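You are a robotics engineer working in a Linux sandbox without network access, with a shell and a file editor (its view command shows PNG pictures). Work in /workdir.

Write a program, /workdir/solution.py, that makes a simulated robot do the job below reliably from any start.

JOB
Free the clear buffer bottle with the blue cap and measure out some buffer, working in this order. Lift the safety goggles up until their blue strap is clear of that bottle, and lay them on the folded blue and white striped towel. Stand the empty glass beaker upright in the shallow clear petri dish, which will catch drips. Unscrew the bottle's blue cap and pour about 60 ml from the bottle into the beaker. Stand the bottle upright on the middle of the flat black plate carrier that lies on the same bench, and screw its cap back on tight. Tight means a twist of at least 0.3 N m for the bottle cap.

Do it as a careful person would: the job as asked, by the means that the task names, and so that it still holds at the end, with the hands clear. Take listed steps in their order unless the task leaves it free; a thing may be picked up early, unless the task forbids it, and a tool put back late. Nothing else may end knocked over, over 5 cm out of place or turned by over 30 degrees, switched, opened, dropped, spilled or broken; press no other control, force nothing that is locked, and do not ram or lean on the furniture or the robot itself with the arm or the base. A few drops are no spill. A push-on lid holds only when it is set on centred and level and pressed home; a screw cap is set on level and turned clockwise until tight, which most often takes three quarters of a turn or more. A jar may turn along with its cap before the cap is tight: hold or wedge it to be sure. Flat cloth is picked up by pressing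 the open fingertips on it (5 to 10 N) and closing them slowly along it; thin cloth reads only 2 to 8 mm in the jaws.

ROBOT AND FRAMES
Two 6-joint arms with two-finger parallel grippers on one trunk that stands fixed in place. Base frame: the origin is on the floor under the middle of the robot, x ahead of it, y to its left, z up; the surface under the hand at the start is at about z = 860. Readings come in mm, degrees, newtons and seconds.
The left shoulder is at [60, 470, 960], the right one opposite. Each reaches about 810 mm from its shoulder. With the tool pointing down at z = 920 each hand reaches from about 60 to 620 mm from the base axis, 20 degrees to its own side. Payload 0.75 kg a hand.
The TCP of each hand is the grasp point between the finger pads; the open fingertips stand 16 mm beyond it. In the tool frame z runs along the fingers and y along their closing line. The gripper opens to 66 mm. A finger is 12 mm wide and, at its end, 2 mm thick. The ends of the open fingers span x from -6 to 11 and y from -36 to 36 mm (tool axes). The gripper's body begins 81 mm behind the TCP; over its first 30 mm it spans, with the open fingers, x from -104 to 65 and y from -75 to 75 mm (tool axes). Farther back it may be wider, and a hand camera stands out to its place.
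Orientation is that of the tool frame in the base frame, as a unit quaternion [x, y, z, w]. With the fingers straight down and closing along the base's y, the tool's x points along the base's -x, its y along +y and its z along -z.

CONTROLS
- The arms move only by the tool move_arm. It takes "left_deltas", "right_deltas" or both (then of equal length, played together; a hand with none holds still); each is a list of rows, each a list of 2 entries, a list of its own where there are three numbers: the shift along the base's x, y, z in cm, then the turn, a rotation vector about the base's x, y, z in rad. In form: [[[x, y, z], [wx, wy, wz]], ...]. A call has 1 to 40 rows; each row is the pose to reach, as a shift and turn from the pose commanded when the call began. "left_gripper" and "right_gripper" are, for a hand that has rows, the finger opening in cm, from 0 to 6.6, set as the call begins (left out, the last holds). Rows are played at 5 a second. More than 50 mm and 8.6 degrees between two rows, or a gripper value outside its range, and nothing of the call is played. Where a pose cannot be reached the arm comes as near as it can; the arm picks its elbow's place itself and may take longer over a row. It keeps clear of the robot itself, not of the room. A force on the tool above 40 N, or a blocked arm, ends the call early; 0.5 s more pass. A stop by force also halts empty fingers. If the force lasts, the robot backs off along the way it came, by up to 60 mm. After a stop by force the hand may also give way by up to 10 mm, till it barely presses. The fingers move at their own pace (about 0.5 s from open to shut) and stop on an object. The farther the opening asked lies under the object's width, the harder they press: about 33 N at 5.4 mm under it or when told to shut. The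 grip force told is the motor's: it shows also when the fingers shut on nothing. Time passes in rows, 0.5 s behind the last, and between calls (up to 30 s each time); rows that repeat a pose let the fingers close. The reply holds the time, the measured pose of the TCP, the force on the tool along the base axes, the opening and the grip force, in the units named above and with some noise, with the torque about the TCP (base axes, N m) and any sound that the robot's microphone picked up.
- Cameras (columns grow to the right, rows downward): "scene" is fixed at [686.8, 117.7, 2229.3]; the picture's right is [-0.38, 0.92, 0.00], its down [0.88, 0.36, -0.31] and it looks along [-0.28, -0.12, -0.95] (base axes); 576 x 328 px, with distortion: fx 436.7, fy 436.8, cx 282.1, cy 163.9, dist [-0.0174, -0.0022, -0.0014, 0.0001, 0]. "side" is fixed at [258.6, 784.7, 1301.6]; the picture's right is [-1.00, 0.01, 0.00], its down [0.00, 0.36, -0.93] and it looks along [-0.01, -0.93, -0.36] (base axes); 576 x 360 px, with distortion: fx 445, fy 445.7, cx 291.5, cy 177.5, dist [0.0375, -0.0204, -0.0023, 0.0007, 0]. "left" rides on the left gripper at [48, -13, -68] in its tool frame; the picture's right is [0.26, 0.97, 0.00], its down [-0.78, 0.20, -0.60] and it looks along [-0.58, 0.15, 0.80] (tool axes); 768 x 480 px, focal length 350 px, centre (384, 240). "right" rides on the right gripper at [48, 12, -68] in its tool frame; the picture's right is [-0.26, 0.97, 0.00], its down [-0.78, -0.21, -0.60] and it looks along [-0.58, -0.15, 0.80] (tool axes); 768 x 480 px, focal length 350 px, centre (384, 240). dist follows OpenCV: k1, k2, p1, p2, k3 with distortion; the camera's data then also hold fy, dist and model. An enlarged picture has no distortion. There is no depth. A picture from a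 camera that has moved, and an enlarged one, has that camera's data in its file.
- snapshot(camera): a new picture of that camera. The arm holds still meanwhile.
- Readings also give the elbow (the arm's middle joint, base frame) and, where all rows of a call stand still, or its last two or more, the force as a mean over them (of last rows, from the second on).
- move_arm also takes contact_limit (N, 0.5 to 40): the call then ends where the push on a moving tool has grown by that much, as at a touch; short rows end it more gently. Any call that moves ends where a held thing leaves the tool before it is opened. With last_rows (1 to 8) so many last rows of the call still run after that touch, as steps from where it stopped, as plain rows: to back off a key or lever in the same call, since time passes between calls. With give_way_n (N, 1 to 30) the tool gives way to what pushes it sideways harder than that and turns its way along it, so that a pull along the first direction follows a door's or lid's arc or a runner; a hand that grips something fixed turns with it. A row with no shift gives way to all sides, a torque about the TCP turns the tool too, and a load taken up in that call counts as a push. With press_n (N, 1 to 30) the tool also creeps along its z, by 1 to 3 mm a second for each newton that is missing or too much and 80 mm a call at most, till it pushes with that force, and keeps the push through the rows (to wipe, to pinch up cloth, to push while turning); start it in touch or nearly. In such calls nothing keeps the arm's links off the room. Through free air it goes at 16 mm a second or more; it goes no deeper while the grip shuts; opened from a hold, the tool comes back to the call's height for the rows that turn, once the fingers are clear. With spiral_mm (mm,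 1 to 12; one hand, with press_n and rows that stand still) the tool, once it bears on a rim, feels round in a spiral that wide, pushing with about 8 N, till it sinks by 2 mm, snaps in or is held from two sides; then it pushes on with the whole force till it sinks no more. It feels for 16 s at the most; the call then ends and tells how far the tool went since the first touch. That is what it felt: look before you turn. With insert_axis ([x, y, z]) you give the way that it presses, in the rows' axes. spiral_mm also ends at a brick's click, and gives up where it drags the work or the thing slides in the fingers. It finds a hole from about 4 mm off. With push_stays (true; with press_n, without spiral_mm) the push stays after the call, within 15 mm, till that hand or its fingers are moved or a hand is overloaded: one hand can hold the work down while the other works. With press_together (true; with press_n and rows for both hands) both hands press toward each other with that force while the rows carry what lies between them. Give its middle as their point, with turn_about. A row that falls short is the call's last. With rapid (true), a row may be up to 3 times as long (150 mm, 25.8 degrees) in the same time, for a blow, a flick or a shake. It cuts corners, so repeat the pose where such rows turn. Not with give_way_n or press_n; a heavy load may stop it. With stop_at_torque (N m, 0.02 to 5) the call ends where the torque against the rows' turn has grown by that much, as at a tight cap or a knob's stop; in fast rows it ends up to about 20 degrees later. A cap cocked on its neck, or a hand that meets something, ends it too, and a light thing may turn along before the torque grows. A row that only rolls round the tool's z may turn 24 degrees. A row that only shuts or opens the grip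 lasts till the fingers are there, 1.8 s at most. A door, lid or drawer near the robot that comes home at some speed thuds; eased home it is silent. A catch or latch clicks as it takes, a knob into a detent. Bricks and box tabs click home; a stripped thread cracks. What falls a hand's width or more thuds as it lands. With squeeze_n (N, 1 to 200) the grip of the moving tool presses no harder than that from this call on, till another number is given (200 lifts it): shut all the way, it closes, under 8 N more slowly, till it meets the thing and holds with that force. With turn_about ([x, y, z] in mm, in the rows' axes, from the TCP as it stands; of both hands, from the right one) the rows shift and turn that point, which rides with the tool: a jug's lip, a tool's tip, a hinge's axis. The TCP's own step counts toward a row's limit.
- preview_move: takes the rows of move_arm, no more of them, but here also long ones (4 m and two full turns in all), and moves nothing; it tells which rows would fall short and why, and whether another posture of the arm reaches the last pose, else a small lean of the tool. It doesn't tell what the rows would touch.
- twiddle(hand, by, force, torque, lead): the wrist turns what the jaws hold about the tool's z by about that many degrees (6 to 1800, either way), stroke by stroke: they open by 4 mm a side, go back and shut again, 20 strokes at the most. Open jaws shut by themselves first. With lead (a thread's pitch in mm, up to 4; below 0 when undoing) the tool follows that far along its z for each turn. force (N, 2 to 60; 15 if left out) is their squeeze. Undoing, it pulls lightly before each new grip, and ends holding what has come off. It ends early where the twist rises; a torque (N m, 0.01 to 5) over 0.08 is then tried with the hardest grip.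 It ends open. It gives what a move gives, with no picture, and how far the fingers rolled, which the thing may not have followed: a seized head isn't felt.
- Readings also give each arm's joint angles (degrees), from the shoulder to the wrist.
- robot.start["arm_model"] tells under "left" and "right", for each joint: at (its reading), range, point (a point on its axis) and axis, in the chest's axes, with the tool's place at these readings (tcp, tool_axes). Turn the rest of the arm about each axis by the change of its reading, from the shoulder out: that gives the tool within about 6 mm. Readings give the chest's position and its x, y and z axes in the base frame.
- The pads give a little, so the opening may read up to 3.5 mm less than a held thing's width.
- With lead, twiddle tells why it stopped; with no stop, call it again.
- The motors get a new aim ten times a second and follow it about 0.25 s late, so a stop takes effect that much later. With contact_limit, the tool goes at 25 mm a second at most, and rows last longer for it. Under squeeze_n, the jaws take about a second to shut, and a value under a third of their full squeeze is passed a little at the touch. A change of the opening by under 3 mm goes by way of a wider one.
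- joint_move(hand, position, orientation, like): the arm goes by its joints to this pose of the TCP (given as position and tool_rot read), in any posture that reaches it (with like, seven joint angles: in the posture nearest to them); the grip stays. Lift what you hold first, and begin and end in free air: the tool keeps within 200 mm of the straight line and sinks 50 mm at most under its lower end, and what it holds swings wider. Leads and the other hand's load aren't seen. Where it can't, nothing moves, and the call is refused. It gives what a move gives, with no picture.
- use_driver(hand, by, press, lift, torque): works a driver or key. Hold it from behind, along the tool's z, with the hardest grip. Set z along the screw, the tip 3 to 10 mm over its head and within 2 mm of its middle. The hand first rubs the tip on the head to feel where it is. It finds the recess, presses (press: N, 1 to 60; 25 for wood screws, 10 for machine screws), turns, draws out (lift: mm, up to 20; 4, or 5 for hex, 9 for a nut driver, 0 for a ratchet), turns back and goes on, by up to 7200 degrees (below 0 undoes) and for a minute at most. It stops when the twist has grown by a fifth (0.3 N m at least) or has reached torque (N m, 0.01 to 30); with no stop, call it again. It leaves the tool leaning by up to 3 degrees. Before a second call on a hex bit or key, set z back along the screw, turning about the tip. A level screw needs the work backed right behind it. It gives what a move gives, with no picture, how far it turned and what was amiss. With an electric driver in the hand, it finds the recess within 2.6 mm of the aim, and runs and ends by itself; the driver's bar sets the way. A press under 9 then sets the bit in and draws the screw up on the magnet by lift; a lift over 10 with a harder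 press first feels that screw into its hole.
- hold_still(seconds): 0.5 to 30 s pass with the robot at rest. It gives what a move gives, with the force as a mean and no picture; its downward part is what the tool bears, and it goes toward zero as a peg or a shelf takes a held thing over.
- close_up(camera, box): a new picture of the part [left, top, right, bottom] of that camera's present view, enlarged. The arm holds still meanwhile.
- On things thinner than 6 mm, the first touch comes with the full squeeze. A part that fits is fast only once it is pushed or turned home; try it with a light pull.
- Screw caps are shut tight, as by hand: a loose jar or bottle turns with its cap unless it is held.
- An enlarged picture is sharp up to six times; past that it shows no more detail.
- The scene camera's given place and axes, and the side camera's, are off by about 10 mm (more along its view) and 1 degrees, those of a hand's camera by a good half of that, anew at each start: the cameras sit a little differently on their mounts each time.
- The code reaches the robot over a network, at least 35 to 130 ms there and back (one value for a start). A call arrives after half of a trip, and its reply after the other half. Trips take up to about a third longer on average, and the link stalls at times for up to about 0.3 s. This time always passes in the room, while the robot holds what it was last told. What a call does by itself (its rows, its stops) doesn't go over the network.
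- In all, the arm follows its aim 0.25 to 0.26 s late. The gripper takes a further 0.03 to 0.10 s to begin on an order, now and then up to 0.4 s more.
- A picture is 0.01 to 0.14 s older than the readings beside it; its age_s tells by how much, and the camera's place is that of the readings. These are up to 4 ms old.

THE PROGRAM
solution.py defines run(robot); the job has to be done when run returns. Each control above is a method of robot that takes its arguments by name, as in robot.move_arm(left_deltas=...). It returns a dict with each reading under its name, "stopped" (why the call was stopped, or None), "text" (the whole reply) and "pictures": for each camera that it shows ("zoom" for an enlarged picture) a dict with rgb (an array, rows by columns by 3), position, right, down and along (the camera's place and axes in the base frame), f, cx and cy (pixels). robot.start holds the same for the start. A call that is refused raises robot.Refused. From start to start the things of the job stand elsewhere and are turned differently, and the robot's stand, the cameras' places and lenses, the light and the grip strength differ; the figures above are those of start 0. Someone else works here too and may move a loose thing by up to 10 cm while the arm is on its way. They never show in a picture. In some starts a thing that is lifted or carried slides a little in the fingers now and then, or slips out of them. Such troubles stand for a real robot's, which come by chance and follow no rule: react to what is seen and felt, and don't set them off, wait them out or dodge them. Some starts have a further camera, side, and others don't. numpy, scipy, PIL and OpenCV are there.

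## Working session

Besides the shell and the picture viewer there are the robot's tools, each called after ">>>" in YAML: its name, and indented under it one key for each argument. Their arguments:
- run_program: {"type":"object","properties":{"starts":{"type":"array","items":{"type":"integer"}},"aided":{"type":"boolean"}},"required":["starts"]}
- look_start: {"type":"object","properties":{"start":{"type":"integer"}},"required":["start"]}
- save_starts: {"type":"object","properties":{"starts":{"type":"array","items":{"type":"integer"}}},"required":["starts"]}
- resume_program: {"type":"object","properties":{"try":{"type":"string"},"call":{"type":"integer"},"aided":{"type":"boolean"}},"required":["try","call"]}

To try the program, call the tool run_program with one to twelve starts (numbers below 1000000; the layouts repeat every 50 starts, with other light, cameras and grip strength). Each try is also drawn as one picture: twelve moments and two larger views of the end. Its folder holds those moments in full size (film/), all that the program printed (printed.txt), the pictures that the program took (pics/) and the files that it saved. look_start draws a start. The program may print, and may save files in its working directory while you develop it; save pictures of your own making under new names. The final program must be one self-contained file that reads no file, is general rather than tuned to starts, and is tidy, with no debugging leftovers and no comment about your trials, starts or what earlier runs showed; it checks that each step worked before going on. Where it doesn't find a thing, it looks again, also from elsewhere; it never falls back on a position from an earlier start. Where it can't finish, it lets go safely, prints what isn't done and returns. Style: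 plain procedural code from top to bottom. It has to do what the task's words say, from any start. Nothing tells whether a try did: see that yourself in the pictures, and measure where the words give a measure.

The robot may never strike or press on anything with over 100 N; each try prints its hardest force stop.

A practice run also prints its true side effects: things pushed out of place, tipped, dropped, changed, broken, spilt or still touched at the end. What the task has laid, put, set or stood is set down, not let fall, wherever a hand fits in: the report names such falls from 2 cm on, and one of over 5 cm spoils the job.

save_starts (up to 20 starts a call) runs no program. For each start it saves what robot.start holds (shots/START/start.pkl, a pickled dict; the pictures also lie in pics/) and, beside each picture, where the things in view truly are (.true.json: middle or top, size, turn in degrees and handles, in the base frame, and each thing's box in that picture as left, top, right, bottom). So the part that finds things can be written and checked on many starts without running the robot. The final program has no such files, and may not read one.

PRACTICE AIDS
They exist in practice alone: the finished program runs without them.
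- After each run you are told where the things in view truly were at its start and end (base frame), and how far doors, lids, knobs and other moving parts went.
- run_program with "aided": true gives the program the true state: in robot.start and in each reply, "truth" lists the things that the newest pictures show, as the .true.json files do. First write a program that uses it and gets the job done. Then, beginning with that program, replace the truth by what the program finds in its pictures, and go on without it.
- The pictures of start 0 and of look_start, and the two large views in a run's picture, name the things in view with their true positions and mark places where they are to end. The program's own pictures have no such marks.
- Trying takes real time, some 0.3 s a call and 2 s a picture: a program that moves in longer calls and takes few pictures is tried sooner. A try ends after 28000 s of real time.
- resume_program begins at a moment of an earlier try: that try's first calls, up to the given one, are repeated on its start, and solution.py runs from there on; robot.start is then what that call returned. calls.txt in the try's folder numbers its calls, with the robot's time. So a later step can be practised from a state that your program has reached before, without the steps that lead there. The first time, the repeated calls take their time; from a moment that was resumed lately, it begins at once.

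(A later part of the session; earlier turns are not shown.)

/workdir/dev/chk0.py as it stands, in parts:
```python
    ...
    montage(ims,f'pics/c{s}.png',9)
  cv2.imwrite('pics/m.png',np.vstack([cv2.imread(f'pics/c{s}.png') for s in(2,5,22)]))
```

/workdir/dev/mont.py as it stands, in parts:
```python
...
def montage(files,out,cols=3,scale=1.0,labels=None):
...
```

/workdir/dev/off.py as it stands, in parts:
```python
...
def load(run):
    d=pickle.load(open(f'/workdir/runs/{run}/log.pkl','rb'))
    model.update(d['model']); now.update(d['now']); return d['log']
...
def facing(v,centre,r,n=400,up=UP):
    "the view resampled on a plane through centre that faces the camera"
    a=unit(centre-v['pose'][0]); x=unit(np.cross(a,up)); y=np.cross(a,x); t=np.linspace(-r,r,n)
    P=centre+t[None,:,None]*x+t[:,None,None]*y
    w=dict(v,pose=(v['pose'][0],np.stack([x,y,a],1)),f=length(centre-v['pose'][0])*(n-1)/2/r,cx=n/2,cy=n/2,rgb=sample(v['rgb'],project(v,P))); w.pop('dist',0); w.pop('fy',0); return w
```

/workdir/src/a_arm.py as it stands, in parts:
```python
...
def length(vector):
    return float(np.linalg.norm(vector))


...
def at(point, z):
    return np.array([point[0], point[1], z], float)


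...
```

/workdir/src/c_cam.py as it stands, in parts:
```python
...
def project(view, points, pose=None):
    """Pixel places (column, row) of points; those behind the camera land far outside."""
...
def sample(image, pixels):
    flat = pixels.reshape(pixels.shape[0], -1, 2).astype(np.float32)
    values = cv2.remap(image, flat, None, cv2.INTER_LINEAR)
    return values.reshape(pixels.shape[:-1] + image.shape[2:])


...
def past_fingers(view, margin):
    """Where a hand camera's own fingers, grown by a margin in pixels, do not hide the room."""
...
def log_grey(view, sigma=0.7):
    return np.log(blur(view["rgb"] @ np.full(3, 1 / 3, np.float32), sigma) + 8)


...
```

>>> run_program:
  starts: [0,1,4,7,9,12,15,22,28,29,36,38]
  aided: true

```text
start 0: the program ran to its end; ended at 69 s after 59 calls; force stops 0; side effects: none; picture: runs/020_start0/film.png
truly, at the start (base frame, mm): safety goggles middle [365.0, 50.0, 897.0], turned -90.0 degrees; blotting towel top [278.0, -210.0, 876.0], turned 66.0 degrees; lab beaker middle [293.0, 311.0, 907.0], turned 79.0 degrees; petri dish top [403.0, 197.0, 864.0], turned 78.0 degrees; buffer bottle middle [375.0, 50.0, 934.0], turned -90.0 degrees; bench carrier top [569.0, -106.0, 884.0], turned -94.0 degrees; bottle cap middle [375.0, 50.0, 1003.0], turned -90.0 degrees; petri dish middle [403.0, 197.0, 867.0], turned 78.0 degrees; blotting towel middle [278.0, -210.0, 868.0], turned 66.0 degrees; teaching block middle [550.0, -610.0, 877.0], turned -82.0 degrees; plate lid middle [570.0, 170.0, 872.0], turned -6.0 degrees; microplate middle [570.0, 170.0, 867.0], turned -6.0 degrees; plate nest middle [570.0, 360.0, 872.0], turned -90.0 degrees; bench plate reader open key middle [671.0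, -278.0, 1042.0], slid to -0.0 (shut 0.0, open 3.0); incubator door middle [728.0, -527.0, 1034.0], turned to 0.0 degrees (shut 0.0, open 115.0)
truly, at the end (base frame, mm): safety goggles middle [365.0, 50.0, 897.0], turned -90.0 degrees; blotting towel top [278.0, -210.0, 876.0], turned 66.0 degrees; lab beaker middle [293.0, 311.0, 907.0], turned 79.0 degrees; petri dish top [403.0, 197.0, 864.0], turned 78.0 degrees; buffer bottle middle [375.0, 50.0, 934.0], turned -90.0 degrees; bench carrier top [569.0, -106.0, 884.0], turned -94.0 degrees
truly, parts that move: bench plate reader open key slides from 0 (shut) to 3 (open) mm: -0 at the start, -0 to -0 on the way, -0 at the end; incubator door turns from 0 (shut) to 115 (open) degrees: 0 at the start, 0 to 0 on the way, 0 at the end; barcode scan key slides from 0 (shut) to 3 (open) mm: -0 at the start, -0 to -0 on the way, -0 at the end; dispenser wash key slides from 0 (shut) to 3 (open) mm: -0 at the start, -0 to -0 on the way, -0 at the end; bench plate reader read key slides from 0 (shut) to 3 (open) mm: -0 at the start, -0 to -0 on the way, -0 at the end; bench plate reader tray slides from 0 (shut) to 190 (open) mm: 0 at the start, 0 to 0 on the way, 0 at the end; incubator heat key slides from 0 (shut) to 3 (open) mm: -0 at the start, -0 to -0 on the way, -0 at the end

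start 1: the program ran to its end; ended at 75 s after 59 calls; force stops 0; side effects: none; picture: runs/020_start1/film.png
truly, at the start (base frame, mm): safety goggles middle [365.0, 100.0, 897.0], turned -90.0 degrees; blotting towel top [309.0, -239.0, 876.0], turned -144.0 degrees; lab beaker middle [286.0, 252.0, 907.0], turned 100.0 degrees; petri dish top [423.0, 307.0, 864.0], turned -27.0 degrees; buffer bottle middle [375.0, 100.0, 934.0], turned -90.0 degrees; bench carrier top [586.0, -4.0, 884.0], turned -87.0 degrees; bottle cap middle [375.0, 100.0, 1003.0], turned -90.0 degrees; petri dish middle [423.0, 307.0, 867.0], turned -27.0 degrees; blotting towel middle [309.0, -239.0, 868.0], turned -144.0 degrees; teaching block middle [550.0, -560.0, 877.0], turned -82.0 degrees; plate lid middle [570.0, 220.0, 872.0], turned -6.0 degrees; microplate middle [570.0, 220.0, 867.0], turned -6.0 degrees; incubator door middle [728.0, -477.0, 1034.0], turned to 0.0 degrees (shut 0.0, open 115.0)
truly, at the end (base frame, mm): safety goggles middle [365.0, 100.0, 897.0], turned -90.0 degrees; blotting towel top [309.0, -239.0, 876.0], turned -144.0 degrees; lab beaker middle [286.0, 252.0, 907.0], turned 100.0 degrees; petri dish top [423.0, 307.0, 864.0], turned -27.0 degrees; buffer bottle middle [375.0, 100.0, 934.0], turned -90.0 degrees; bench carrier top [586.0, -4.0, 884.0], turned -87.0 degrees
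truly, parts that move: incubator door turns from 0 (shut) to 115 (open) degrees: 0 at the start, 0 to 0 on the way, 0 at the end; barcode scan key slides from 0 (shut) to 3 (open) mm: -0 at the start, -0 to -0 on the way, -0 at the end; bench plate reader open key slides from 0 (shut) to 3 (open) mm: -0 at the start, -0 to -0 on the way, -0 at the end; bench plate reader read key slides from 0 (shut) to 3 (open) mm: -0 at the start, -0 to -0 on the way, -0 at the end; bench plate reader tray slides from 0 (shut) to 190 (open) mm: 0 at the start, 0 to 0 on the way, 0 at the end; incubator power switch turns from -22 (shut) to 22 (open) degrees: 22 at the start, 22 to 22 on the way, 22 at the end

start 4: the program ran to its end; ended at 65 s after 59 calls; force stops 0; side effects: none; picture: runs/020_start4/film.png
truly, at the start (base frame, mm): safety goggles middle [465.0, 50.0, 897.0], turned -90.0 degrees; blotting towel top [422.0, -187.0, 876.0], turned -13.0 degrees; lab beaker middle [401.0, 260.0, 907.0], turned -168.0 degrees; petri dish top [533.0, 255.0, 864.0], turned 11.0 degrees; buffer bottle middle [475.0, 50.0, 934.0], turned -90.0 degrees; bench carrier top [628.0, -216.0, 884.0], turned -109.0 degrees; bottle cap middle [475.0, 50.0, 1003.0], turned -90.0 degrees; petri dish middle [533.0, 255.0, 867.0], turned 11.0 degrees; blotting towel middle [422.0, -187.0, 868.0], turned -13.0 degrees
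truly, at the end (base frame, mm): safety goggles middle [465.0, 50.0, 897.0], turned -90.0 degrees; blotting towel top [422.0, -187.0, 876.0], turned -13.0 degrees; lab beaker middle [401.0, 260.0, 907.0], turned -168.0 degrees; petri dish top [533.0, 255.0, 864.0], turned 11.0 degrees; buffer bottle middle [475.0, 50.0, 934.0], turned -90.0 degrees; bench carrier top [628.0, -216.0, 884.0], turned -109.0 degrees
truly, parts that move: bench plate reader open key slides from 0 (shut) to 3 (open) mm: -0 at the start, -0 to -0 on the way, -0 at the end; bench plate reader read key slides from 0 (shut) to 3 (open) mm: -0 at the start, -0 to -0 on the way, -0 at the end

start 7: the program ran to its end; ended at 75 s after 59 calls; force stops 0; side effects: none; picture: runs/020_start7/film.png
truly, at the start (base frame, mm): safety goggles middle [365.0, 50.0, 897.0], turned -90.0 degrees; blotting towel top [273.0, -268.0, 876.0], turned 20.0 degrees; lab beaker middle [303.0, 319.0, 907.0], turned -168.0 degrees; petri dish top [457.0, 217.0, 864.0], turned -170.0 degrees; buffer bottle middle [375.0, 50.0, 934.0], turned -90.0 degrees; bench carrier top [512.0, -244.0, 884.0], turned 153.0 degrees; bottle cap middle [375.0, 50.0, 1003.0], turned -90.0 degrees; blotting towel middle [273.0, -268.0, 868.0], turned 20.0 degrees; petri dish middle [457.0, 217.0, 867.0], turned -170.0 degrees; plate carrier middle [510.0, -248.0, 875.0], turned 153.0 degrees; plate lid middle [570.0, 170.0, 872.0], turned -6.0 degrees; microplate middle [570.0, 170.0, 867.0], turned -6.0 degrees; plate nest middle [570.0, 360.0, 872.0], turned -90.0 degrees
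truly, at the end (base frame, mm): safety goggles middle [365.0, 50.0, 897.0], turned -90.0 degrees; blotting towel top [273.0, -268.0, 876.0], turned 20.0 degrees; lab beaker middle [303.0, 319.0, 907.0], turned -168.0 degrees; petri dish top [457.0, 217.0, 864.0], turned -170.0 degrees; buffer bottle middle [375.0, 50.0, 934.0], turned -90.0 degrees; bench carrier top [512.0, -244.0, 884.0], turned 153.0 degrees
truly, parts that move: barcode scan key slides from 0 (shut) to 3 (open) mm: -0 at the start, -0 to -0 on the way, -0 at the end; dispenser wash key slides from 0 (shut) to 3 (open) mm: -0 at the start, -0 to -0 on the way, -0 at the end; bench plate reader open key slides from 0 (shut) to 3 (open) mm: -0 at the start, -0 to -0 on the way, -0 at the end; bench plate reader read key slides from 0 (shut) to 3 (open) mm: -0 at the start, -0 to -0 on the way, -0 at the end; bench plate reader tray slides from 0 (shut) to 190 (open) mm: 0 at the start, 0 to 0 on the way, 0 at the end; incubator door turns from 0 (shut) to 115 (open) degrees: 0 at the start, 0 to 0 on the way, 0 at the end

start 9: the program ran to its end; ended at 66 s after 59 calls; force stops 0; side effects: none; picture: runs/020_start9/film.png
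truly, at the start (base frame, mm): safety goggles middle [415.0, 0.0, 897.0], turned -90.0 degrees; blotting towel top [375.0, -200.0, 876.0], turned -90.0 degrees; lab beaker middle [324.0, 280.0, 907.0], turned -136.0 degrees; petri dish top [477.0, 162.0, 864.0], turned 45.0 degrees; buffer bottle middle [425.0, 0.0, 934.0], turned -90.0 degrees; bench carrier top [553.0, -239.0, 884.0], turned -3.0 degrees; bottle cap middle [425.0, 0.0, 1003.0], turned -90.0 degrees; blotting towel middle [375.0, -200.0, 868.0], turned -90.0 degrees; petri dish middle [477.0, 162.0, 867.0], turned 45.0 degrees; plate carrier middle [553.0, -234.0, 875.0], turned -3.0 degrees; plate lid middle [620.0, 120.0, 872.0], turned -6.0 degrees; microplate middle [620.0, 120.0, 867.0], turned -6.0 degrees; plate nest middle [620.0, 310.0, 872.0], turned -90.0 degrees
truly, at the end (base frame, mm): safety goggles middle [415.0, 0.0, 897.0], turned -90.0 degrees; blotting towel top [375.0, -200.0, 876.0], turned -90.0 degrees; lab beaker middle [324.0, 280.0, 907.0], turned -136.0 degrees; petri dish top [477.0, 162.0, 864.0], turned 45.0 degrees; buffer bottle middle [425.0, 0.0, 934.0], turned -90.0 degrees; bench carrier top [553.0, -239.0, 884.0], turned -3.0 degrees
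truly, parts that move: barcode scan key slides from 0 (shut) to 3 (open) mm: -0 at the start, -0 to -0 on the way, -0 at the end; dispenser wash key slides from 0 (shut) to 3 (open) mm: -0 at the start, -0 to -0 on the way, -0 at the end; bench plate reader open key slides from 0 (shut) to 3 (open) mm: -0 at the start, -0 to -0 on the way, -0 at the end; dispenser fill key slides from 0 (shut) to 3 (open) mm: -0 at the start, -0 to -0 on the way, -0 at the end; bench plate reader read key slides from 0 (shut) to 3 (open) mm: -0 at the start, -0 to -0 on the way, -0 at the end; bench plate reader tray slides from 0 (shut) to 190 (open) mm: 0 at the start, 0 to 0 on the way, 0 at the end; incubator door turns from 0 (shut) to 115 (open) degrees: 0 at the start, 0 to 0 on the way, 0 at the end

start 12: the program ran to its end; ended at 72 s after 59 calls; force stops 0; side effects: none; picture: runs/020_start12/film.png
truly, at the start (base frame, mm): safety goggles middle [365.0, -50.0, 897.0], turned -90.0 degrees; blotting towel top [318.0, -363.0, 876.0], turned 162.0 degrees; lab beaker middle [397.0, 233.0, 907.0], turned 11.0 degrees; petri dish top [447.0, 107.0, 864.0], turned -12.0 degrees; buffer bottle middle [375.0, -50.0, 934.0], turned -90.0 degrees; bench carrier top [527.0, -115.0, 884.0], turned 8.0 degrees; bottle cap middle [375.0, -50.0, 1003.0], turned -90.0 degrees; petri dish middle [447.0, 107.0, 867.0], turned -12.0 degrees; blotting towel middle [318.0, -363.0, 868.0], turned 162.0 degrees; plate carrier middle [526.0, -110.0, 875.0], turned 8.0 degrees; plate lid middle [570.0, 70.0, 872.0], turned -6.0 degrees; microplate middle [570.0, 70.0, 867.0], turned -6.0 degrees; plate nest middle [570.0, 260.0, 872.0], turned -90.0 degrees
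truly, at the end (base frame, mm): safety goggles middle [365.0, -50.0, 897.0], turned -90.0 degrees; blotting towel top [318.0, -363.0, 876.0], turned 162.0 degrees; lab beaker middle [397.0, 233.0, 907.0], turned 11.0 degrees; petri dish top [447.0, 107.0, 864.0], turned -12.0 degrees; buffer bottle middle [375.0, -50.0, 934.0], turned -90.0 degrees; bench carrier top [527.0, -115.0, 884.0], turned 8.0 degrees; blotting towel middle [318.0, -363.0, 868.0], turned 162.0 degrees
truly, parts that move: dispenser wash key slides from 0 (shut) to 3 (open) mm: -0 at the start, -0 to -0 on the way, -0 at the end; dispenser fill key slides from 0 (shut) to 3 (open) mm: -0 at the start, -0 to -0 on the way, -0 at the end; barcode scan key slides from 0 (shut) to 3 (open) mm: -0 at the start, -0 to -0 on the way, -0 at the end; bench plate reader open key slides from 0 (shut) to 3 (open) mm: -0 at the start, -0 to -0 on the way, -0 at the end; bench plate reader tray slides from 0 (shut) to 190 (open) mm: 0 at the start, 0 to 0 on the way, 0 at the end; dispenser volume dial turns from 0 (shut) to 180 (open) degrees: 0 at the start, 0 to 0 on the way, 0 at the end; bench plate reader read key slides from 0 (shut) to 3 (open) mm: -0 at the start, -0 to -0 on the way, -0 at the end; incubator door turns from 0 (shut) to 115 (open) degrees: 0 at the start, 0 to 0 on the way, 0 at the end

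start 15: the program ran to its end; ended at 76 s after 59 calls; force stops 0; side effects: none; picture: runs/020_start15/film.png
truly, at the start (base frame, mm): safety goggles middle [415.0, 0.0, 897.0], turned -90.0 degrees; blotting towel top [340.0, -245.0, 876.0], turned -163.0 degrees; lab beaker middle [345.0, 154.0, 907.0], turned 59.0 degrees; petri dish top [435.0, 300.0, 864.0], turned -98.0 degrees; buffer bottle middle [425.0, 0.0, 934.0], turned -90.0 degrees; bench carrier top [590.0, -176.0, 884.0], turned -164.0 degrees; bottle cap middle [425.0, 0.0, 1003.0], turned -90.0 degrees; blotting towel middle [340.0, -245.0, 868.0], turned -163.0 degrees; petri dish middle [435.0, 300.0, 867.0], turned -98.0 degrees; plate carrier middle [591.0, -181.0, 875.0], turned -164.0 degrees
truly, at the end (base frame, mm): safety goggles middle [415.0, 0.0, 897.0], turned -90.0 degrees; blotting towel top [340.0, -245.0, 876.0], turned -163.0 degrees; lab beaker middle [345.0, 154.0, 907.0], turned 59.0 degrees; petri dish top [435.0, 300.0, 864.0], turned -98.0 degrees; buffer bottle middle [425.0, 0.0, 934.0], turned -90.0 degrees; bench carrier top [590.0, -176.0, 884.0], turned -164.0 degrees
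truly, parts that move: barcode scan key slides from 0 (shut) to 3 (open) mm: -0 at the start, -0 to -0 on the way, -0 at the end; dispenser wash key slides from 0 (shut) to 3 (open) mm: -0 at the start, -0 to -0 on the way, -0 at the end; bench plate reader open key slides from 0 (shut) to 3 (open) mm: -0 at the start, -0 to -0 on the way, -0 at the end; dispenser fill key slides from 0 (shut) to 3 (open) mm: -0 at the start, -0 to -0 on the way, -0 at the end; bench plate reader read key slides from 0 (shut) to 3 (open) mm: -0 at the start, -0 to -0 on the way, -0 at the end; bench plate reader tray slides from 0 (shut) to 190 (open) mm: 0 at the start, 0 to 0 on the way, 0 at the end; incubator door turns from 0 (shut) to 115 (open) degrees: 0 at the start, 0 to 0 on the way, 0 at the end

start 22: the program ran to its end; ended at 69 s after 59 calls; force stops 0; side effects: none; picture: runs/020_start22/film.png
truly, at the start (base frame, mm): safety goggles middle [415.0, -100.0, 897.0], turned -90.0 degrees; blotting towel top [366.0, -398.0, 876.0], turned 55.0 degrees; lab beaker middle [343.0, 169.0, 907.0], turned 93.0 degrees; petri dish top [485.0, 106.0, 864.0], turned -3.0 degrees; buffer bottle middle [425.0, -100.0, 934.0], turned -90.0 degrees; bench carrier top [595.0, -315.0, 884.0], turned 151.0 degrees; bottle cap middle [425.0, -100.0, 1003.0], turned -90.0 degrees; petri dish middle [485.0, 106.0, 867.0], turned -3.0 degrees; blotting towel middle [366.0, -398.0, 868.0], turned 55.0 degrees
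truly, at the end (base frame, mm): safety goggles middle [415.0, -100.0, 897.0], turned -90.0 degrees; blotting towel top [366.0, -398.0, 876.0], turned 55.0 degrees; lab beaker middle [343.0, 169.0, 907.0], turned 93.0 degrees; petri dish top [485.0, 106.0, 864.0], turned -3.0 degrees; buffer bottle middle [425.0, -100.0, 934.0], turned -90.0 degrees; bench carrier top [595.0, -315.0, 884.0], turned 151.0 degrees; blotting towel middle [366.0, -398.0, 868.0], turned 55.0 degrees
truly, parts that move: dispenser wash key slides from 0 (shut) to 3 (open) mm: -0 at the start, -0 to -0 on the way, -0 at the end; dispenser fill key slides from 0 (shut) to 3 (open) mm: -0 at the start, -0 to -0 on the way, -0 at the end; barcode scan key slides from 0 (shut) to 3 (open) mm: -0 at the start, -0 to -0 on the way, -0 at the end; bench plate reader open key slides from 0 (shut) to 3 (open) mm: -0 at the start, -0 to -0 on the way, -0 at the end; bench plate reader read key slides from 0 (shut) to 3 (open) mm: -0 at the start, -0 to -0 on the way, -0 at the end; bench plate reader tray slides from 0 (shut) to 190 (open) mm: 0 at the start, 0 to 0 on the way, 0 at the end

start 28: the program ran to its end; ended at 67 s after 59 calls; force stops 0; side effects: none; picture: runs/020_start28/film.png
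truly, at the start (base frame, mm): safety goggles middle [465.0, -50.0, 897.0], turned -90.0 degrees; blotting towel top [402.0, -336.0, 876.0], turned -63.0 degrees; lab beaker middle [384.0, 196.0, 907.0], turned 21.0 degrees; petri dish top [522.0, 148.0, 864.0], turned -44.0 degrees; buffer bottle middle [475.0, -50.0, 934.0], turned -90.0 degrees; bench carrier top [640.0, -276.0, 884.0], turned 109.0 degrees; bottle cap middle [475.0, -50.0, 1003.0], turned -90.0 degrees; blotting towel middle [402.0, -336.0, 868.0], turned -63.0 degrees; petri dish middle [522.0, 148.0, 867.0], turned -44.0 degrees
truly, at the end (base frame, mm): safety goggles middle [465.0, -50.0, 897.0], turned -90.0 degrees; blotting towel top [402.0, -336.0, 876.0], turned -63.0 degrees; lab beaker middle [384.0, 196.0, 907.0], turned 21.0 degrees; petri dish top [522.0, 148.0, 864.0], turned -44.0 degrees; buffer bottle middle [475.0, -50.0, 934.0], turned -90.0 degrees; bench carrier top [640.0, -276.0, 884.0], turned 109.0 degrees
truly, parts that move: bench plate reader open key slides from 0 (shut) to 3 (open) mm: -0 at the start, -0 to -0 on the way, -0 at the end; bench plate reader read key slides from 0 (shut) to 3 (open) mm: -0 at the start, -0 to -0 on the way, -0 at the end

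start 29: the program ran to its end; ended at 67 s after 59 calls; force stops 0; side effects: none; picture: runs/020_start29/film.png
truly, at the start (base frame, mm): safety goggles middle [365.0, 100.0, 897.0], turned -90.0 degrees; blotting towel top [295.0, -85.0, 876.0], turned 88.0 degrees; lab beaker middle [322.0, 380.0, 907.0], turned -108.0 degrees; petri dish top [447.0, 277.0, 864.0], turned 115.0 degrees; buffer bottle middle [375.0, 100.0, 934.0], turned -90.0 degrees; bench carrier top [550.0, -178.0, 884.0], turned 129.0 degrees; bottle cap middle [375.0, 100.0, 1003.0], turned -90.0 degrees; petri dish middle [447.0, 277.0, 867.0], turned 115.0 degrees; teaching block middle [550.0, -560.0, 877.0], turned -82.0 degrees; plate lid middle [570.0, 220.0, 872.0], turned -6.0 degrees; microplate middle [570.0, 220.0, 867.0], turned -6.0 degrees; blotting towel middle [295.0, -85.0, 868.0], turned 88.0 degrees; incubator door middle [728.0, -477.0, 1034.0], turned to 0.0 degrees (shut 0.0, open 115.0)
truly, at the end (base frame, mm): safety goggles middle [365.0, 100.0, 897.0], turned -90.0 degrees; blotting towel top [295.0, -85.0, 876.0], turned 88.0 degrees; lab beaker middle [322.0, 380.0, 907.0], turned -108.0 degrees; petri dish top [447.0, 277.0, 864.0], turned 115.0 degrees; buffer bottle middle [375.0, 100.0, 934.0], turned -90.0 degrees; bench carrier top [550.0, -178.0, 884.0], turned 129.0 degrees
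truly, parts that move: incubator door turns from 0 (shut) to 115 (open) degrees: 0 at the start, 0 to 0 on the way, 0 at the end; barcode scan key slides from 0 (shut) to 3 (open) mm: -0 at the start, -0 to -0 on the way, -0 at the end; bench plate reader open key slides from 0 (shut) to 3 (open) mm: -0 at the start, -0 to -0 on the way, -0 at the end; bench plate reader read key slides from 0 (shut) to 3 (open) mm: -0 at the start, -0 to -0 on the way, -0 at the end; bench plate reader tray slides from 0 (shut) to 190 (open) mm: 0 at the start, 0 to 0 on the way, 0 at the end; dispenser wash key slides from 0 (shut) to 3 (open) mm: -0 at the start, -0 to -0 on the way, -0 at the end; dispenser fill key slides from 0 (shut) to 3 (open) mm: -0 at the start, -0 to -0 on the way, -0 at the end

start 36: the program ran to its end; ended at 65 s after 59 calls; force stops 0; side effects: none; picture: runs/020_start36/film.png
truly, at the start (base frame, mm): safety goggles middle [415.0, 100.0, 897.0], turned -90.0 degrees; blotting towel top [390.0, -105.0, 876.0], turned 92.0 degrees; lab beaker middle [326.0, 297.0, 907.0], turned 22.0 degrees; petri dish top [477.0, 345.0, 864.0], turned -3.0 degrees; buffer bottle middle [425.0, 100.0, 934.0], turned -90.0 degrees; bench carrier top [599.0, -155.0, 884.0], turned -19.0 degrees; bottle cap middle [425.0, 100.0, 1003.0], turned -90.0 degrees; petri dish middle [477.0, 345.0, 867.0], turned -3.0 degrees; teaching block middle [600.0, -560.0, 877.0], turned -82.0 degrees; plate lid middle [620.0, 220.0, 872.0], turned -6.0 degrees
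truly, at the end (base frame, mm): safety goggles middle [415.0, 100.0, 897.0], turned -90.0 degrees; blotting towel top [390.0, -105.0, 876.0], turned 92.0 degrees; lab beaker middle [326.0, 297.0, 907.0], turned 22.0 degrees; petri dish top [477.0, 345.0, 864.0], turned -3.0 degrees; buffer bottle middle [425.0, 100.0, 934.0], turned -90.0 degrees; bench carrier top [599.0, -155.0, 884.0], turned -19.0 degrees
truly, parts that move: barcode scan key slides from 0 (shut) to 3 (open) mm: -0 at the start, -0 to -0 on the way, -0 at the end; bench plate reader open key slides from 0 (shut) to 3 (open) mm: -0 at the start, -0 to -0 on the way, -0 at the end; bench plate reader read key slides from 0 (shut) to 3 (open) mm: -0 at the start, -0 to -0 on the way, -0 at the end; incubator door turns from 0 (shut) to 115 (open) degrees: 0 at the start, 0 to 0 on the way, 0 at the end

start 38: the program ran to its end; ended at 68 s after 59 calls; force stops 0; side effects: none; picture: runs/020_start38/film.png
truly, at the start (base frame, mm): safety goggles middle [365.0, 100.0, 897.0], turned -90.0 degrees; blotting towel top [327.0, -160.0, 876.0], turned 111.0 degrees; lab beaker middle [229.0, 365.0, 907.0], turned 100.0 degrees; petri dish top [329.0, 248.0, 864.0], turned 1.0 degrees; buffer bottle middle [375.0, 100.0, 934.0], turned -90.0 degrees; bench carrier top [569.0, -69.0, 884.0], turned -69.0 degrees; bottle cap middle [375.0, 100.0, 1003.0], turned -90.0 degrees; petri dish middle [329.0, 248.0, 867.0], turned 1.0 degrees; teaching block middle [550.0, -560.0, 877.0], turned -82.0 degrees; plate lid middle [570.0, 220.0, 872.0], turned -6.0 degrees; plate nest middle [570.0, 410.0, 872.0], turned -90.0 degrees; blotting towel middle [327.0, -160.0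, 868.0], turned 111.0 degrees; microplate middle [570.0, 220.0, 867.0], turned -6.0 degrees; incubator door middle [728.0, -477.0, 1034.0], turned to 0.0 degrees (shut 0.0, open 115.0)
truly, at the end (base frame, mm): safety goggles middle [365.0, 100.0, 897.0], turned -90.0 degrees; blotting towel top [327.0, -160.0, 876.0], turned 111.0 degrees; lab beaker middle [229.0, 365.0, 907.0], turned 100.0 degrees; petri dish top [329.0, 248.0, 864.0], turned 1.0 degrees; buffer bottle middle [375.0, 100.0, 934.0], turned -90.0 degrees; bench carrier top [569.0, -69.0, 884.0], turned -69.0 degrees
truly, parts that move: incubator door turns from 0 (shut) to 115 (open) degrees: 0 at the start, 0 to 0 on the way, 0 at the end; barcode scan key slides from 0 (shut) to 3 (open) mm: -0 at the start, -0 to -0 on the way, -0 at the end; bench plate reader open key slides from 0 (shut) to 3 (open) mm: -0 at the start, -0 to -0 on the way, -0 at the end; bench plate reader read key slides from 0 (shut) to 3 (open) mm: -0 at the start, -0 to -0 on the way, -0 at the end; bench plate reader tray slides from 0 (shut) to 190 (open) mm: 0 at the start, 0 to 0 on the way, 0 at the end; dispenser wash key slides from 0 (shut) to 3 (open) mm: -0 at the start, -0 to -0 on the way, -0 at the end; dispenser fill key slides from 0 (shut) to 3 (open) mm: -0 at the start, -0 to -0 on the way, -0 at the end; incubator power switch turns from -22 (shut) to 22 (open) degrees: 22 at the start, 22 to 22 on the way, 22 at the end
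```

```bash
cd /workdir; for s in 0 1 4 7 9 12 15 22 28 29 36 38; do echo -n "$s: "; grep -A1 'cal 1.5' runs/020_start$s/debug.txt | head -1| cut -c1-50 | tr '\n' ' '; tail -2 runs/020_start$s/debug.txt | sed 's/np.int64//g' | tr '\n' ' '; echo; done
cat > dev/v1.py <<'E'
from dev.off import *
SS=[0,1,4,7,9,12,15,22,28,29,36,38]
def circle(c,r,n=60): a=np.linspace(0,2*np.pi,n); return np.asarray(c,float)+r*np.stack([np.cos(a),np.sin(a),0*a],1)
if __name__=='__main__':
  out={}
  for s in SS:
    L=dict(load(f'020_start{s}'))
    for n,v in L['Z'].items():
        c=np.array(L['T'][n].get('centre') or L['T'][n]['top']); r={'buffer bottle':110,'lab beaker':70,'petri dish':70,'bench carrier top':105,'blotting towel':130}[n]
        out.setdefault(n,[]).append(bgr(facing(v,c,r,330,up=np.array([1.,0,0])),.6))
  for n,ims in out.items(): montage(ims,f'pics/z_{n.split()[1]}.png',4,1,SS)
E
python3 -m dev.v1; python3 -c "
import pickle;d=pickle.load(open('/workdir/runs/020_start0/log.pkl','rb'));print({k:v['rgb'].shape for k,v in dict(d['log'])['Z'].items()})"
```

```text
0: [60] cal 1.5 16 4107 [0.65 1.07 1.57] [-0.6 -0.2   [60] shared [(1867), (289), (315)] [60] True 12.17670488357544 
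1: [59] cal 1.5 16 5362 [0.59 1.03 1.52] [ -0.1   0.  [59] shared [(1986), (773), (823)] [59] True 35.767173051834106 
4: [57] cal 1.5 16 3684 [0.55 0.99 1.57] [  0.2   0.2 [57] shared [(1600), (380), (300)] [57] True 10.683134078979492 
7: [60] cal 1.5 16 3777 [0.65 1.12 1.67] [ 0.9 -0.  - [60] shared [(1642), (335), (330)] [60] True 32.94708514213562 
9: [58] cal 1.5 16 3832 [0.58 1.   1.55] [ -0.6   0.6 [58] shared [(1685), (362), (385)] [58] True 14.821746587753296 
12: [58] cal 1.5 16 4035 [0.63 1.07 1.59] [ -0.8   0.2 [58] shared [(1740), (439), (375)] [58] True 33.50223970413208 
15: [60] cal 1.5 16 4243 [0.61 1.04 1.61] [  0.1  -0.1 [60] shared [(1714), (527), (509)] [60] True 35.39658212661743 
22: [60] cal 1.5 16 4283 [0.72 1.11 1.62] [ -0.3  -0.7 [60] shared [(1976), (308), (424)] [60] True 16.565226793289185 
28: [58] cal 1.5 16 4205 [0.55 0.99 1.55] [  0.9  -0.  [58] shared [(1692), (499), (527)] [58] True 16.806310653686523 
29: [58] cal 1.5 16 4129 [0.63 1.08 1.58] [ -0.3   0.1 [58] shared [(1836), (409), (258)] [58] True 15.066028833389282 
36: [56] cal 1.5 16 4307 [0.58 0.98 1.53] [ 0.5  0.    [56] shared [(1893), (437), (335)] [56] True 14.610045433044434 
38: [58] cal 1.5 16 4370 [0.63 1.05 1.56] [  0.8  -0.4 [58] shared [(1790), (471), (460)] [58] True 16.029979944229126 
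{'buffer bottle': (326, 576, 3), 'lab beaker': (326, 576, 3), 'petri dish': (326, 576, 3), 'bench carrier top': (326, 576, 3), 'blotting towel': (326, 576, 3)}
```

View /workdir/pics/z_dish.png

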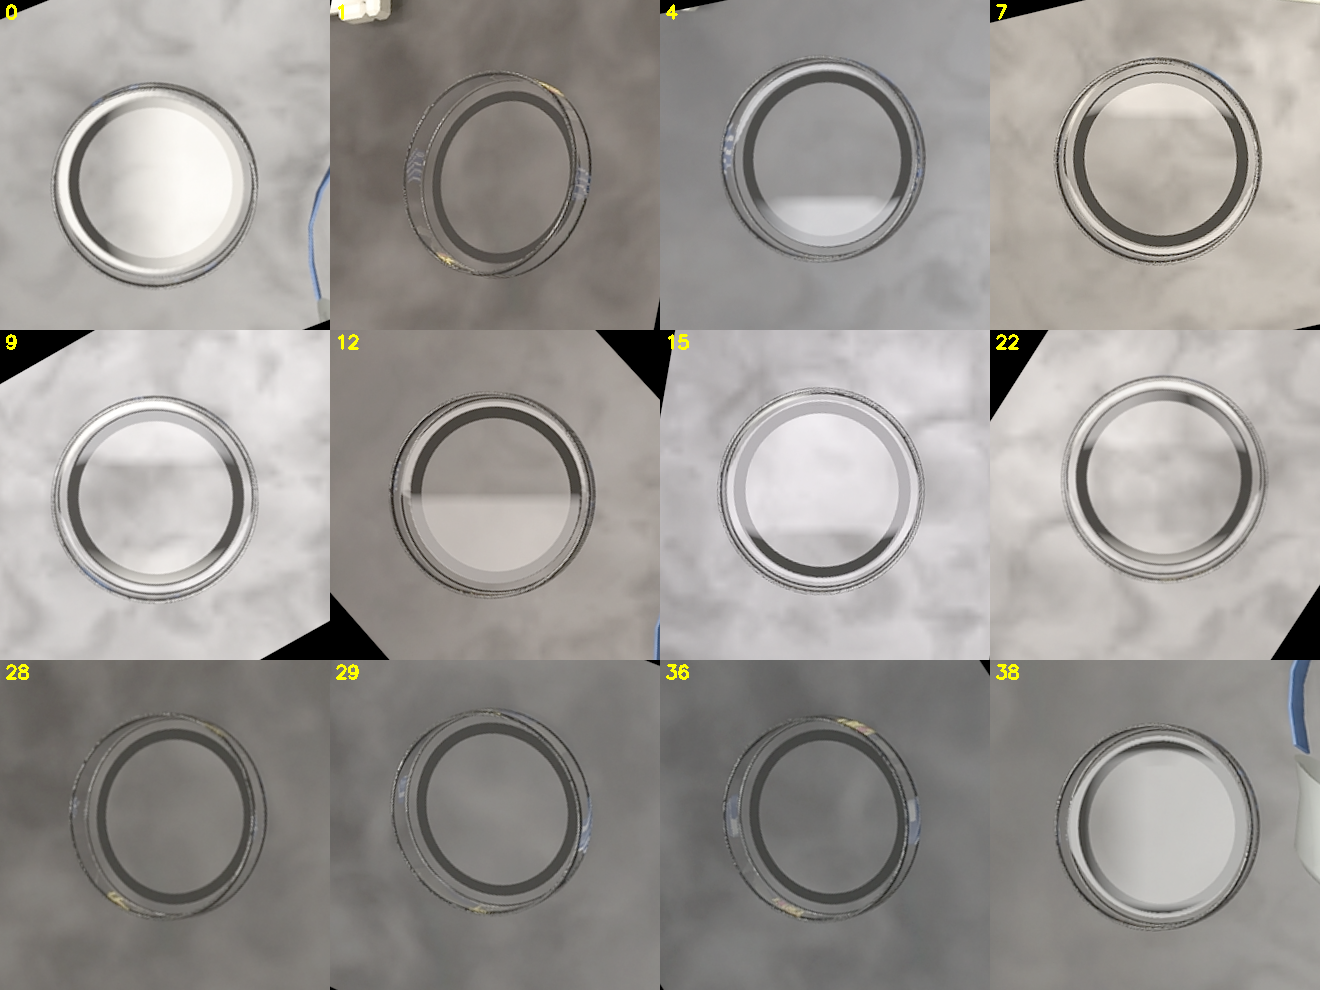

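View /workdir/pics/z_beaker.png

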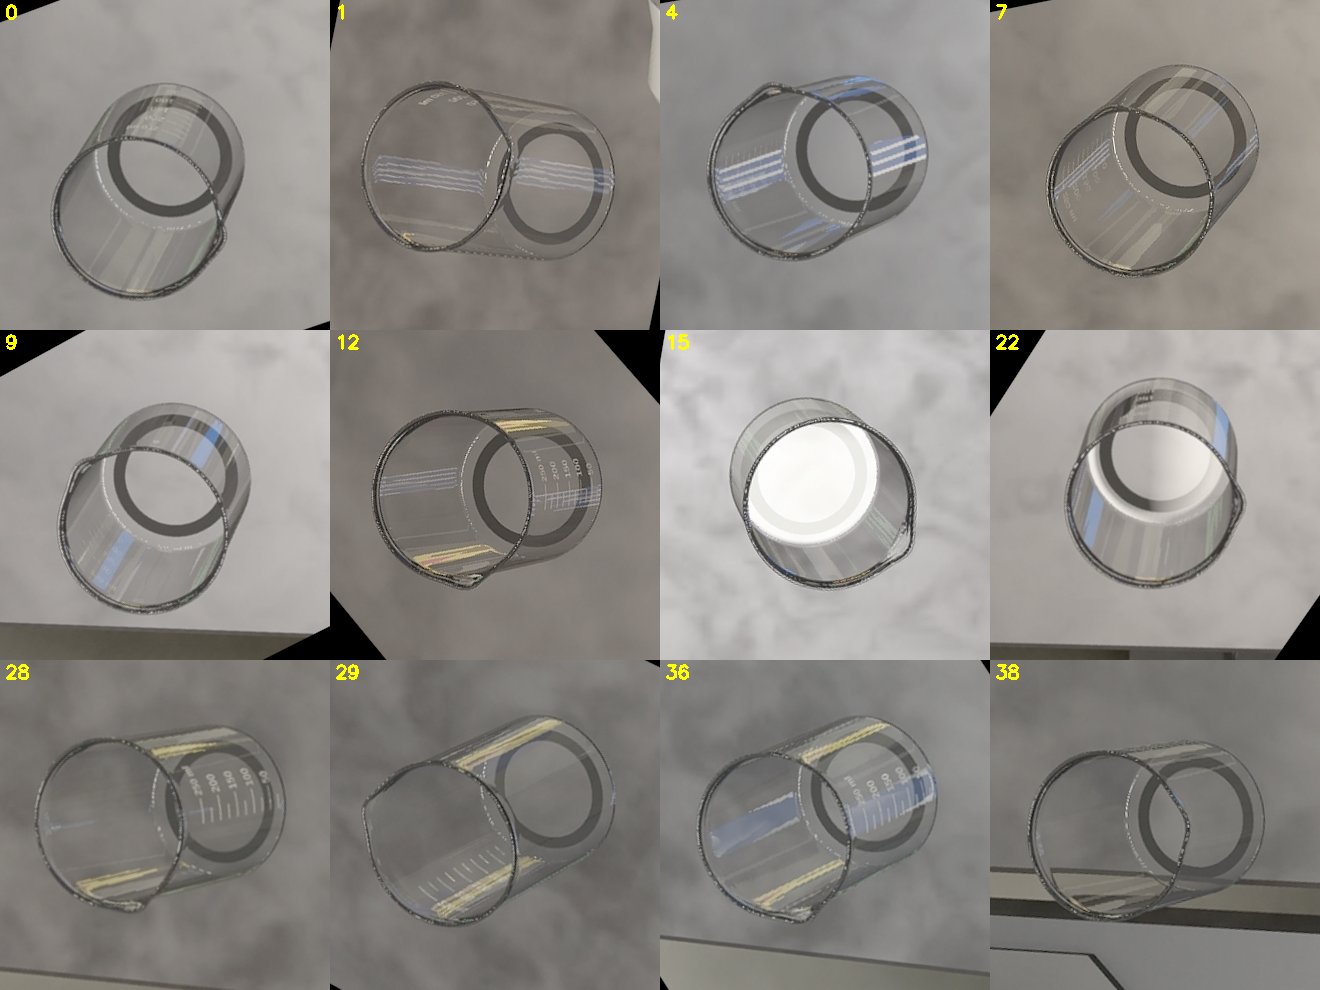

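View /workdir/pics/z_carrier.png

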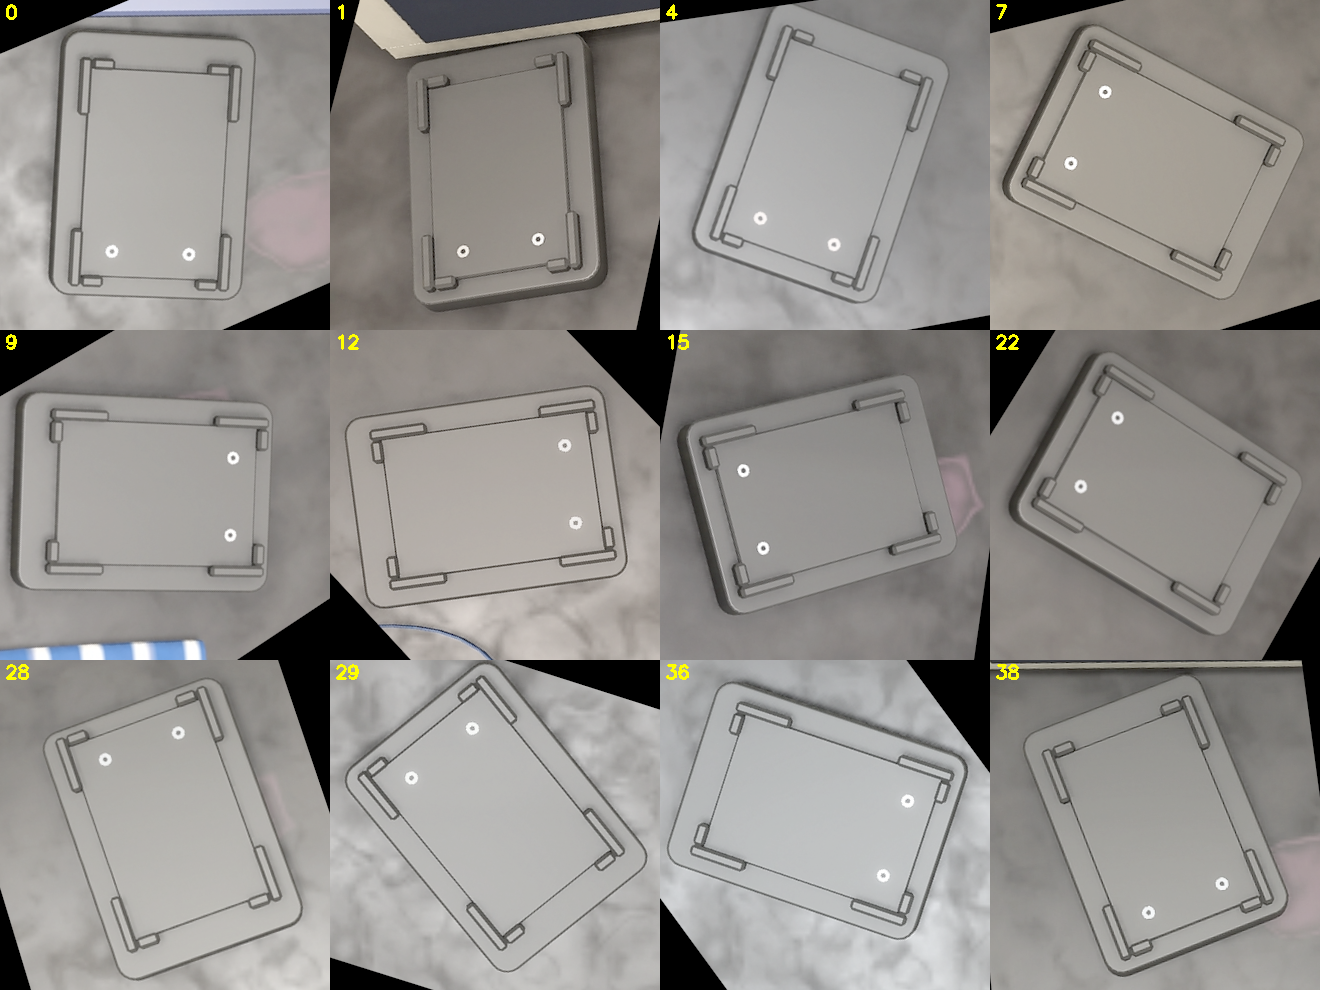

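View /workdir/pics/z_bottle.png

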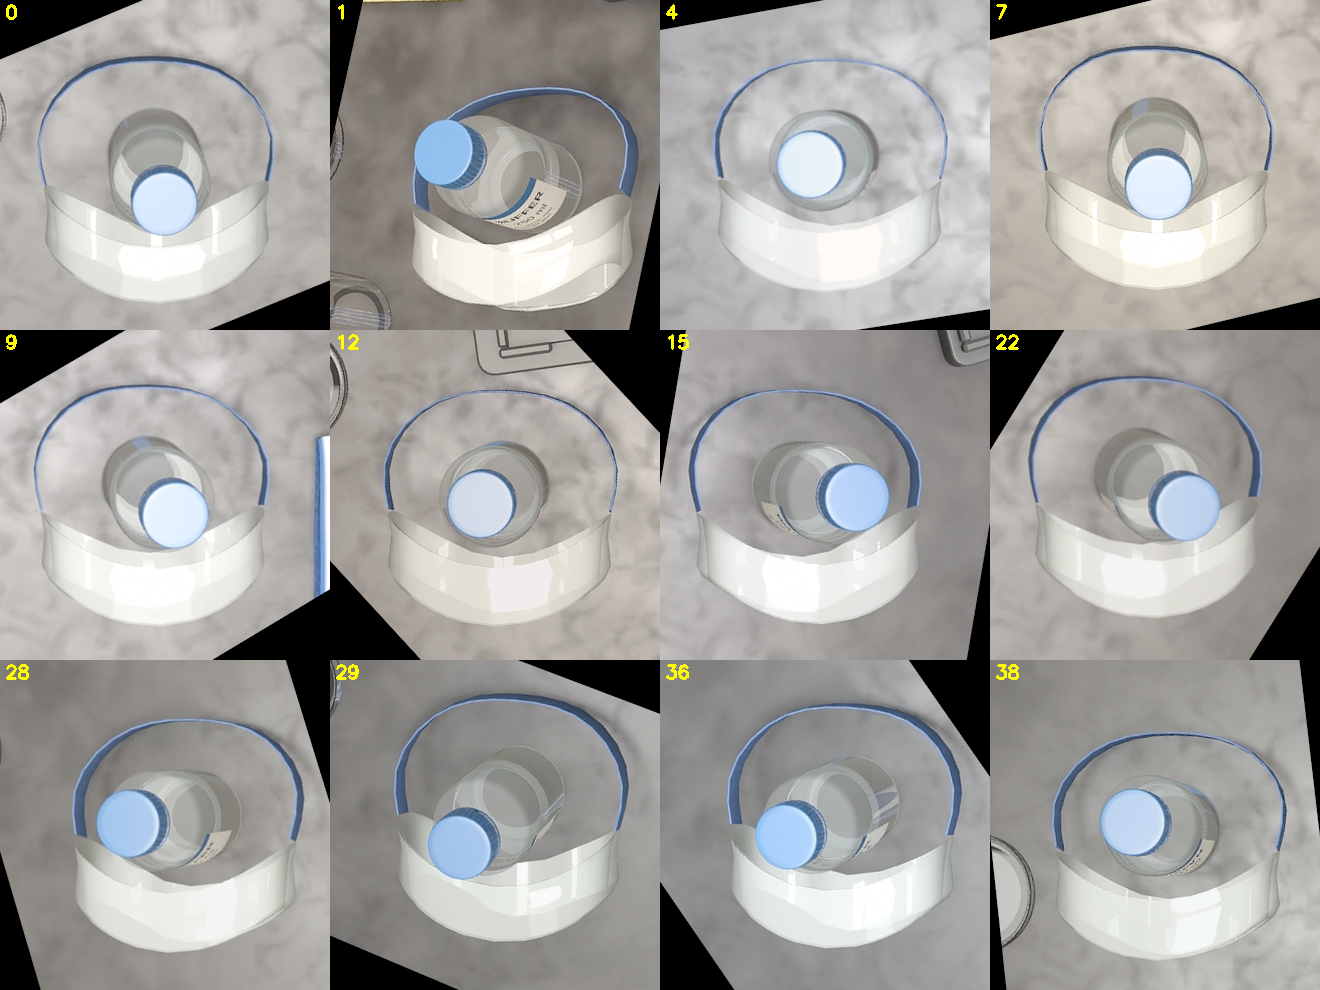

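```bash
cd /workdir && cat > dev/v2.py <<'E'
from dev.v1 import *
from dev.plot import plot
def radial(v,c,z,rs,n=90):
    a=np.linspace(0,2*np.pi,n,endpoint=False); P=at(c,z)+rs[:,None,None]*np.stack([np.cos(a),np.sin(a),0*a],1)
    px=project(v,P); ok=sample(v['ok'],px)>.99; g=np.abs(np.gradient(sample(v['lg'],px),axis=0))/(rs[1]-rs[0])
    return (np.sqrt(g)*ok).sum(1),ok.sum(1)
res={}; tops=[]
for s in SS:
    L=dict(load(f'020_start{s}')); V=L['views']+list(L['Z'].values()); T=L['T']
    for v in V: v['lg']=log_grey(v,.5); v['ok']=past_fingers(v,6).astype(np.float32)
    off=[]
    for n,(r0,z0),zs in(('petri dish',(43.5,873),np.arange(854,882,1.)),('lab beaker',(35,954),np.r_[np.arange(854,872,1.),np.arange(942,962,1.)]),('bottle cap',(20.5,1010),np.arange(980,1018,1.))):
        c=np.array(T[n]['centre'],float); W=[v for v in V if 20<project(v,c)[0]<v['rgb'].shape[1]-20 and 20<project(v,c)[1]<v['rgb'].shape[0]-20 and length(c-v['pose'][0])/v['f']<1.1]
        def sc(d): return sum(radial(v,c[:2]+d,z0,np.arange(r0-1,r0+1.1,.5),40)[0].sum() for v in W)
        d=np.zeros(2)
        for st in(2,2,1,.5): d=max([d+st*np.array([i,j]) for i in range(-2,3) for j in range(-2,3)],key=sc)
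        off.append(d); rs=np.arange(10,50,.25)
        M=np.array([np.sum([radial(v,c[:2]+d,z,rs) for v in W],0) for z in zs]); res.setdefault(n,[]).append(M[:,0]/M[:,1])
    print(s,off)
ims=[]
for n,M in res.items():
    M=np.mean(M,0); im=cv2.applyColorMap(((M-M.min())/np.ptp(M)*255).astype(np.uint8),cv2.COLORMAP_JET); im=cv2.resize(im,None,fx=6,fy=8,interpolation=0)
    zs={'petri dish':np.arange(854,882,1.),'lab beaker':np.r_[np.arange(854,872,1.),np.arange(942,962,1.)],'bottle cap':np.arange(980,1018,1.)}[n]
    for k in range(0,len(zs),2): cv2.putText(im,'%d'%zs[k],(0,k*8+8),0,.35,(255,255,255))
    for r in range(12,50,2): cv2.putText(im,'%d'%r,(int((r-10)*24)-4,10),0,.35,(255,255,255))
    ims.append(im)
cv2.imwrite('pics/m.png',np.vstack(ims))
E
python3 -m dev.v2
```

```text
0 [array([-9. ,  3.5]), array([-10.5,   5.5]), array([-8. ,  4.5])]
1 [array([-4.5, -1. ]), array([-4.5,  0.5]), array([-4., -1.])]
4 [array([2.5, 1. ]), array([1., 1.]), array([3.5, 1. ])]
7 [array([ 2.5, -2. ]), array([ 0., -1.]), array([ 1.5, -1. ])]
9 [array([-1.5,  4. ]), array([-4. ,  2.5]), array([-1. ,  3.5])]
12 [array([-0.5,  0.5]), array([1.5, 1.5]), array([0., 1.])]
15 [array([2. , 1.5]), array([3., 3.]), array([2.5, 1. ])]
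22 [array([ 7., -4.]), array([7.5, 0.5]), array([ 5. , -3.5])]
28 [array([ 4., -1.]), array([ 5.5, -0.5]), array([ 4.5, -1.5])]
29 [array([5. , 1.5]), array([ 4. , -0.5]), array([6. , 1.5])]
36 [array([2.5, 1.5]), array([5. , 1.5]), array([5., 1.])]
38 [array([-1.,  0.]), array([-0.5,  0.5]), array([-1. , -0.5])]
```

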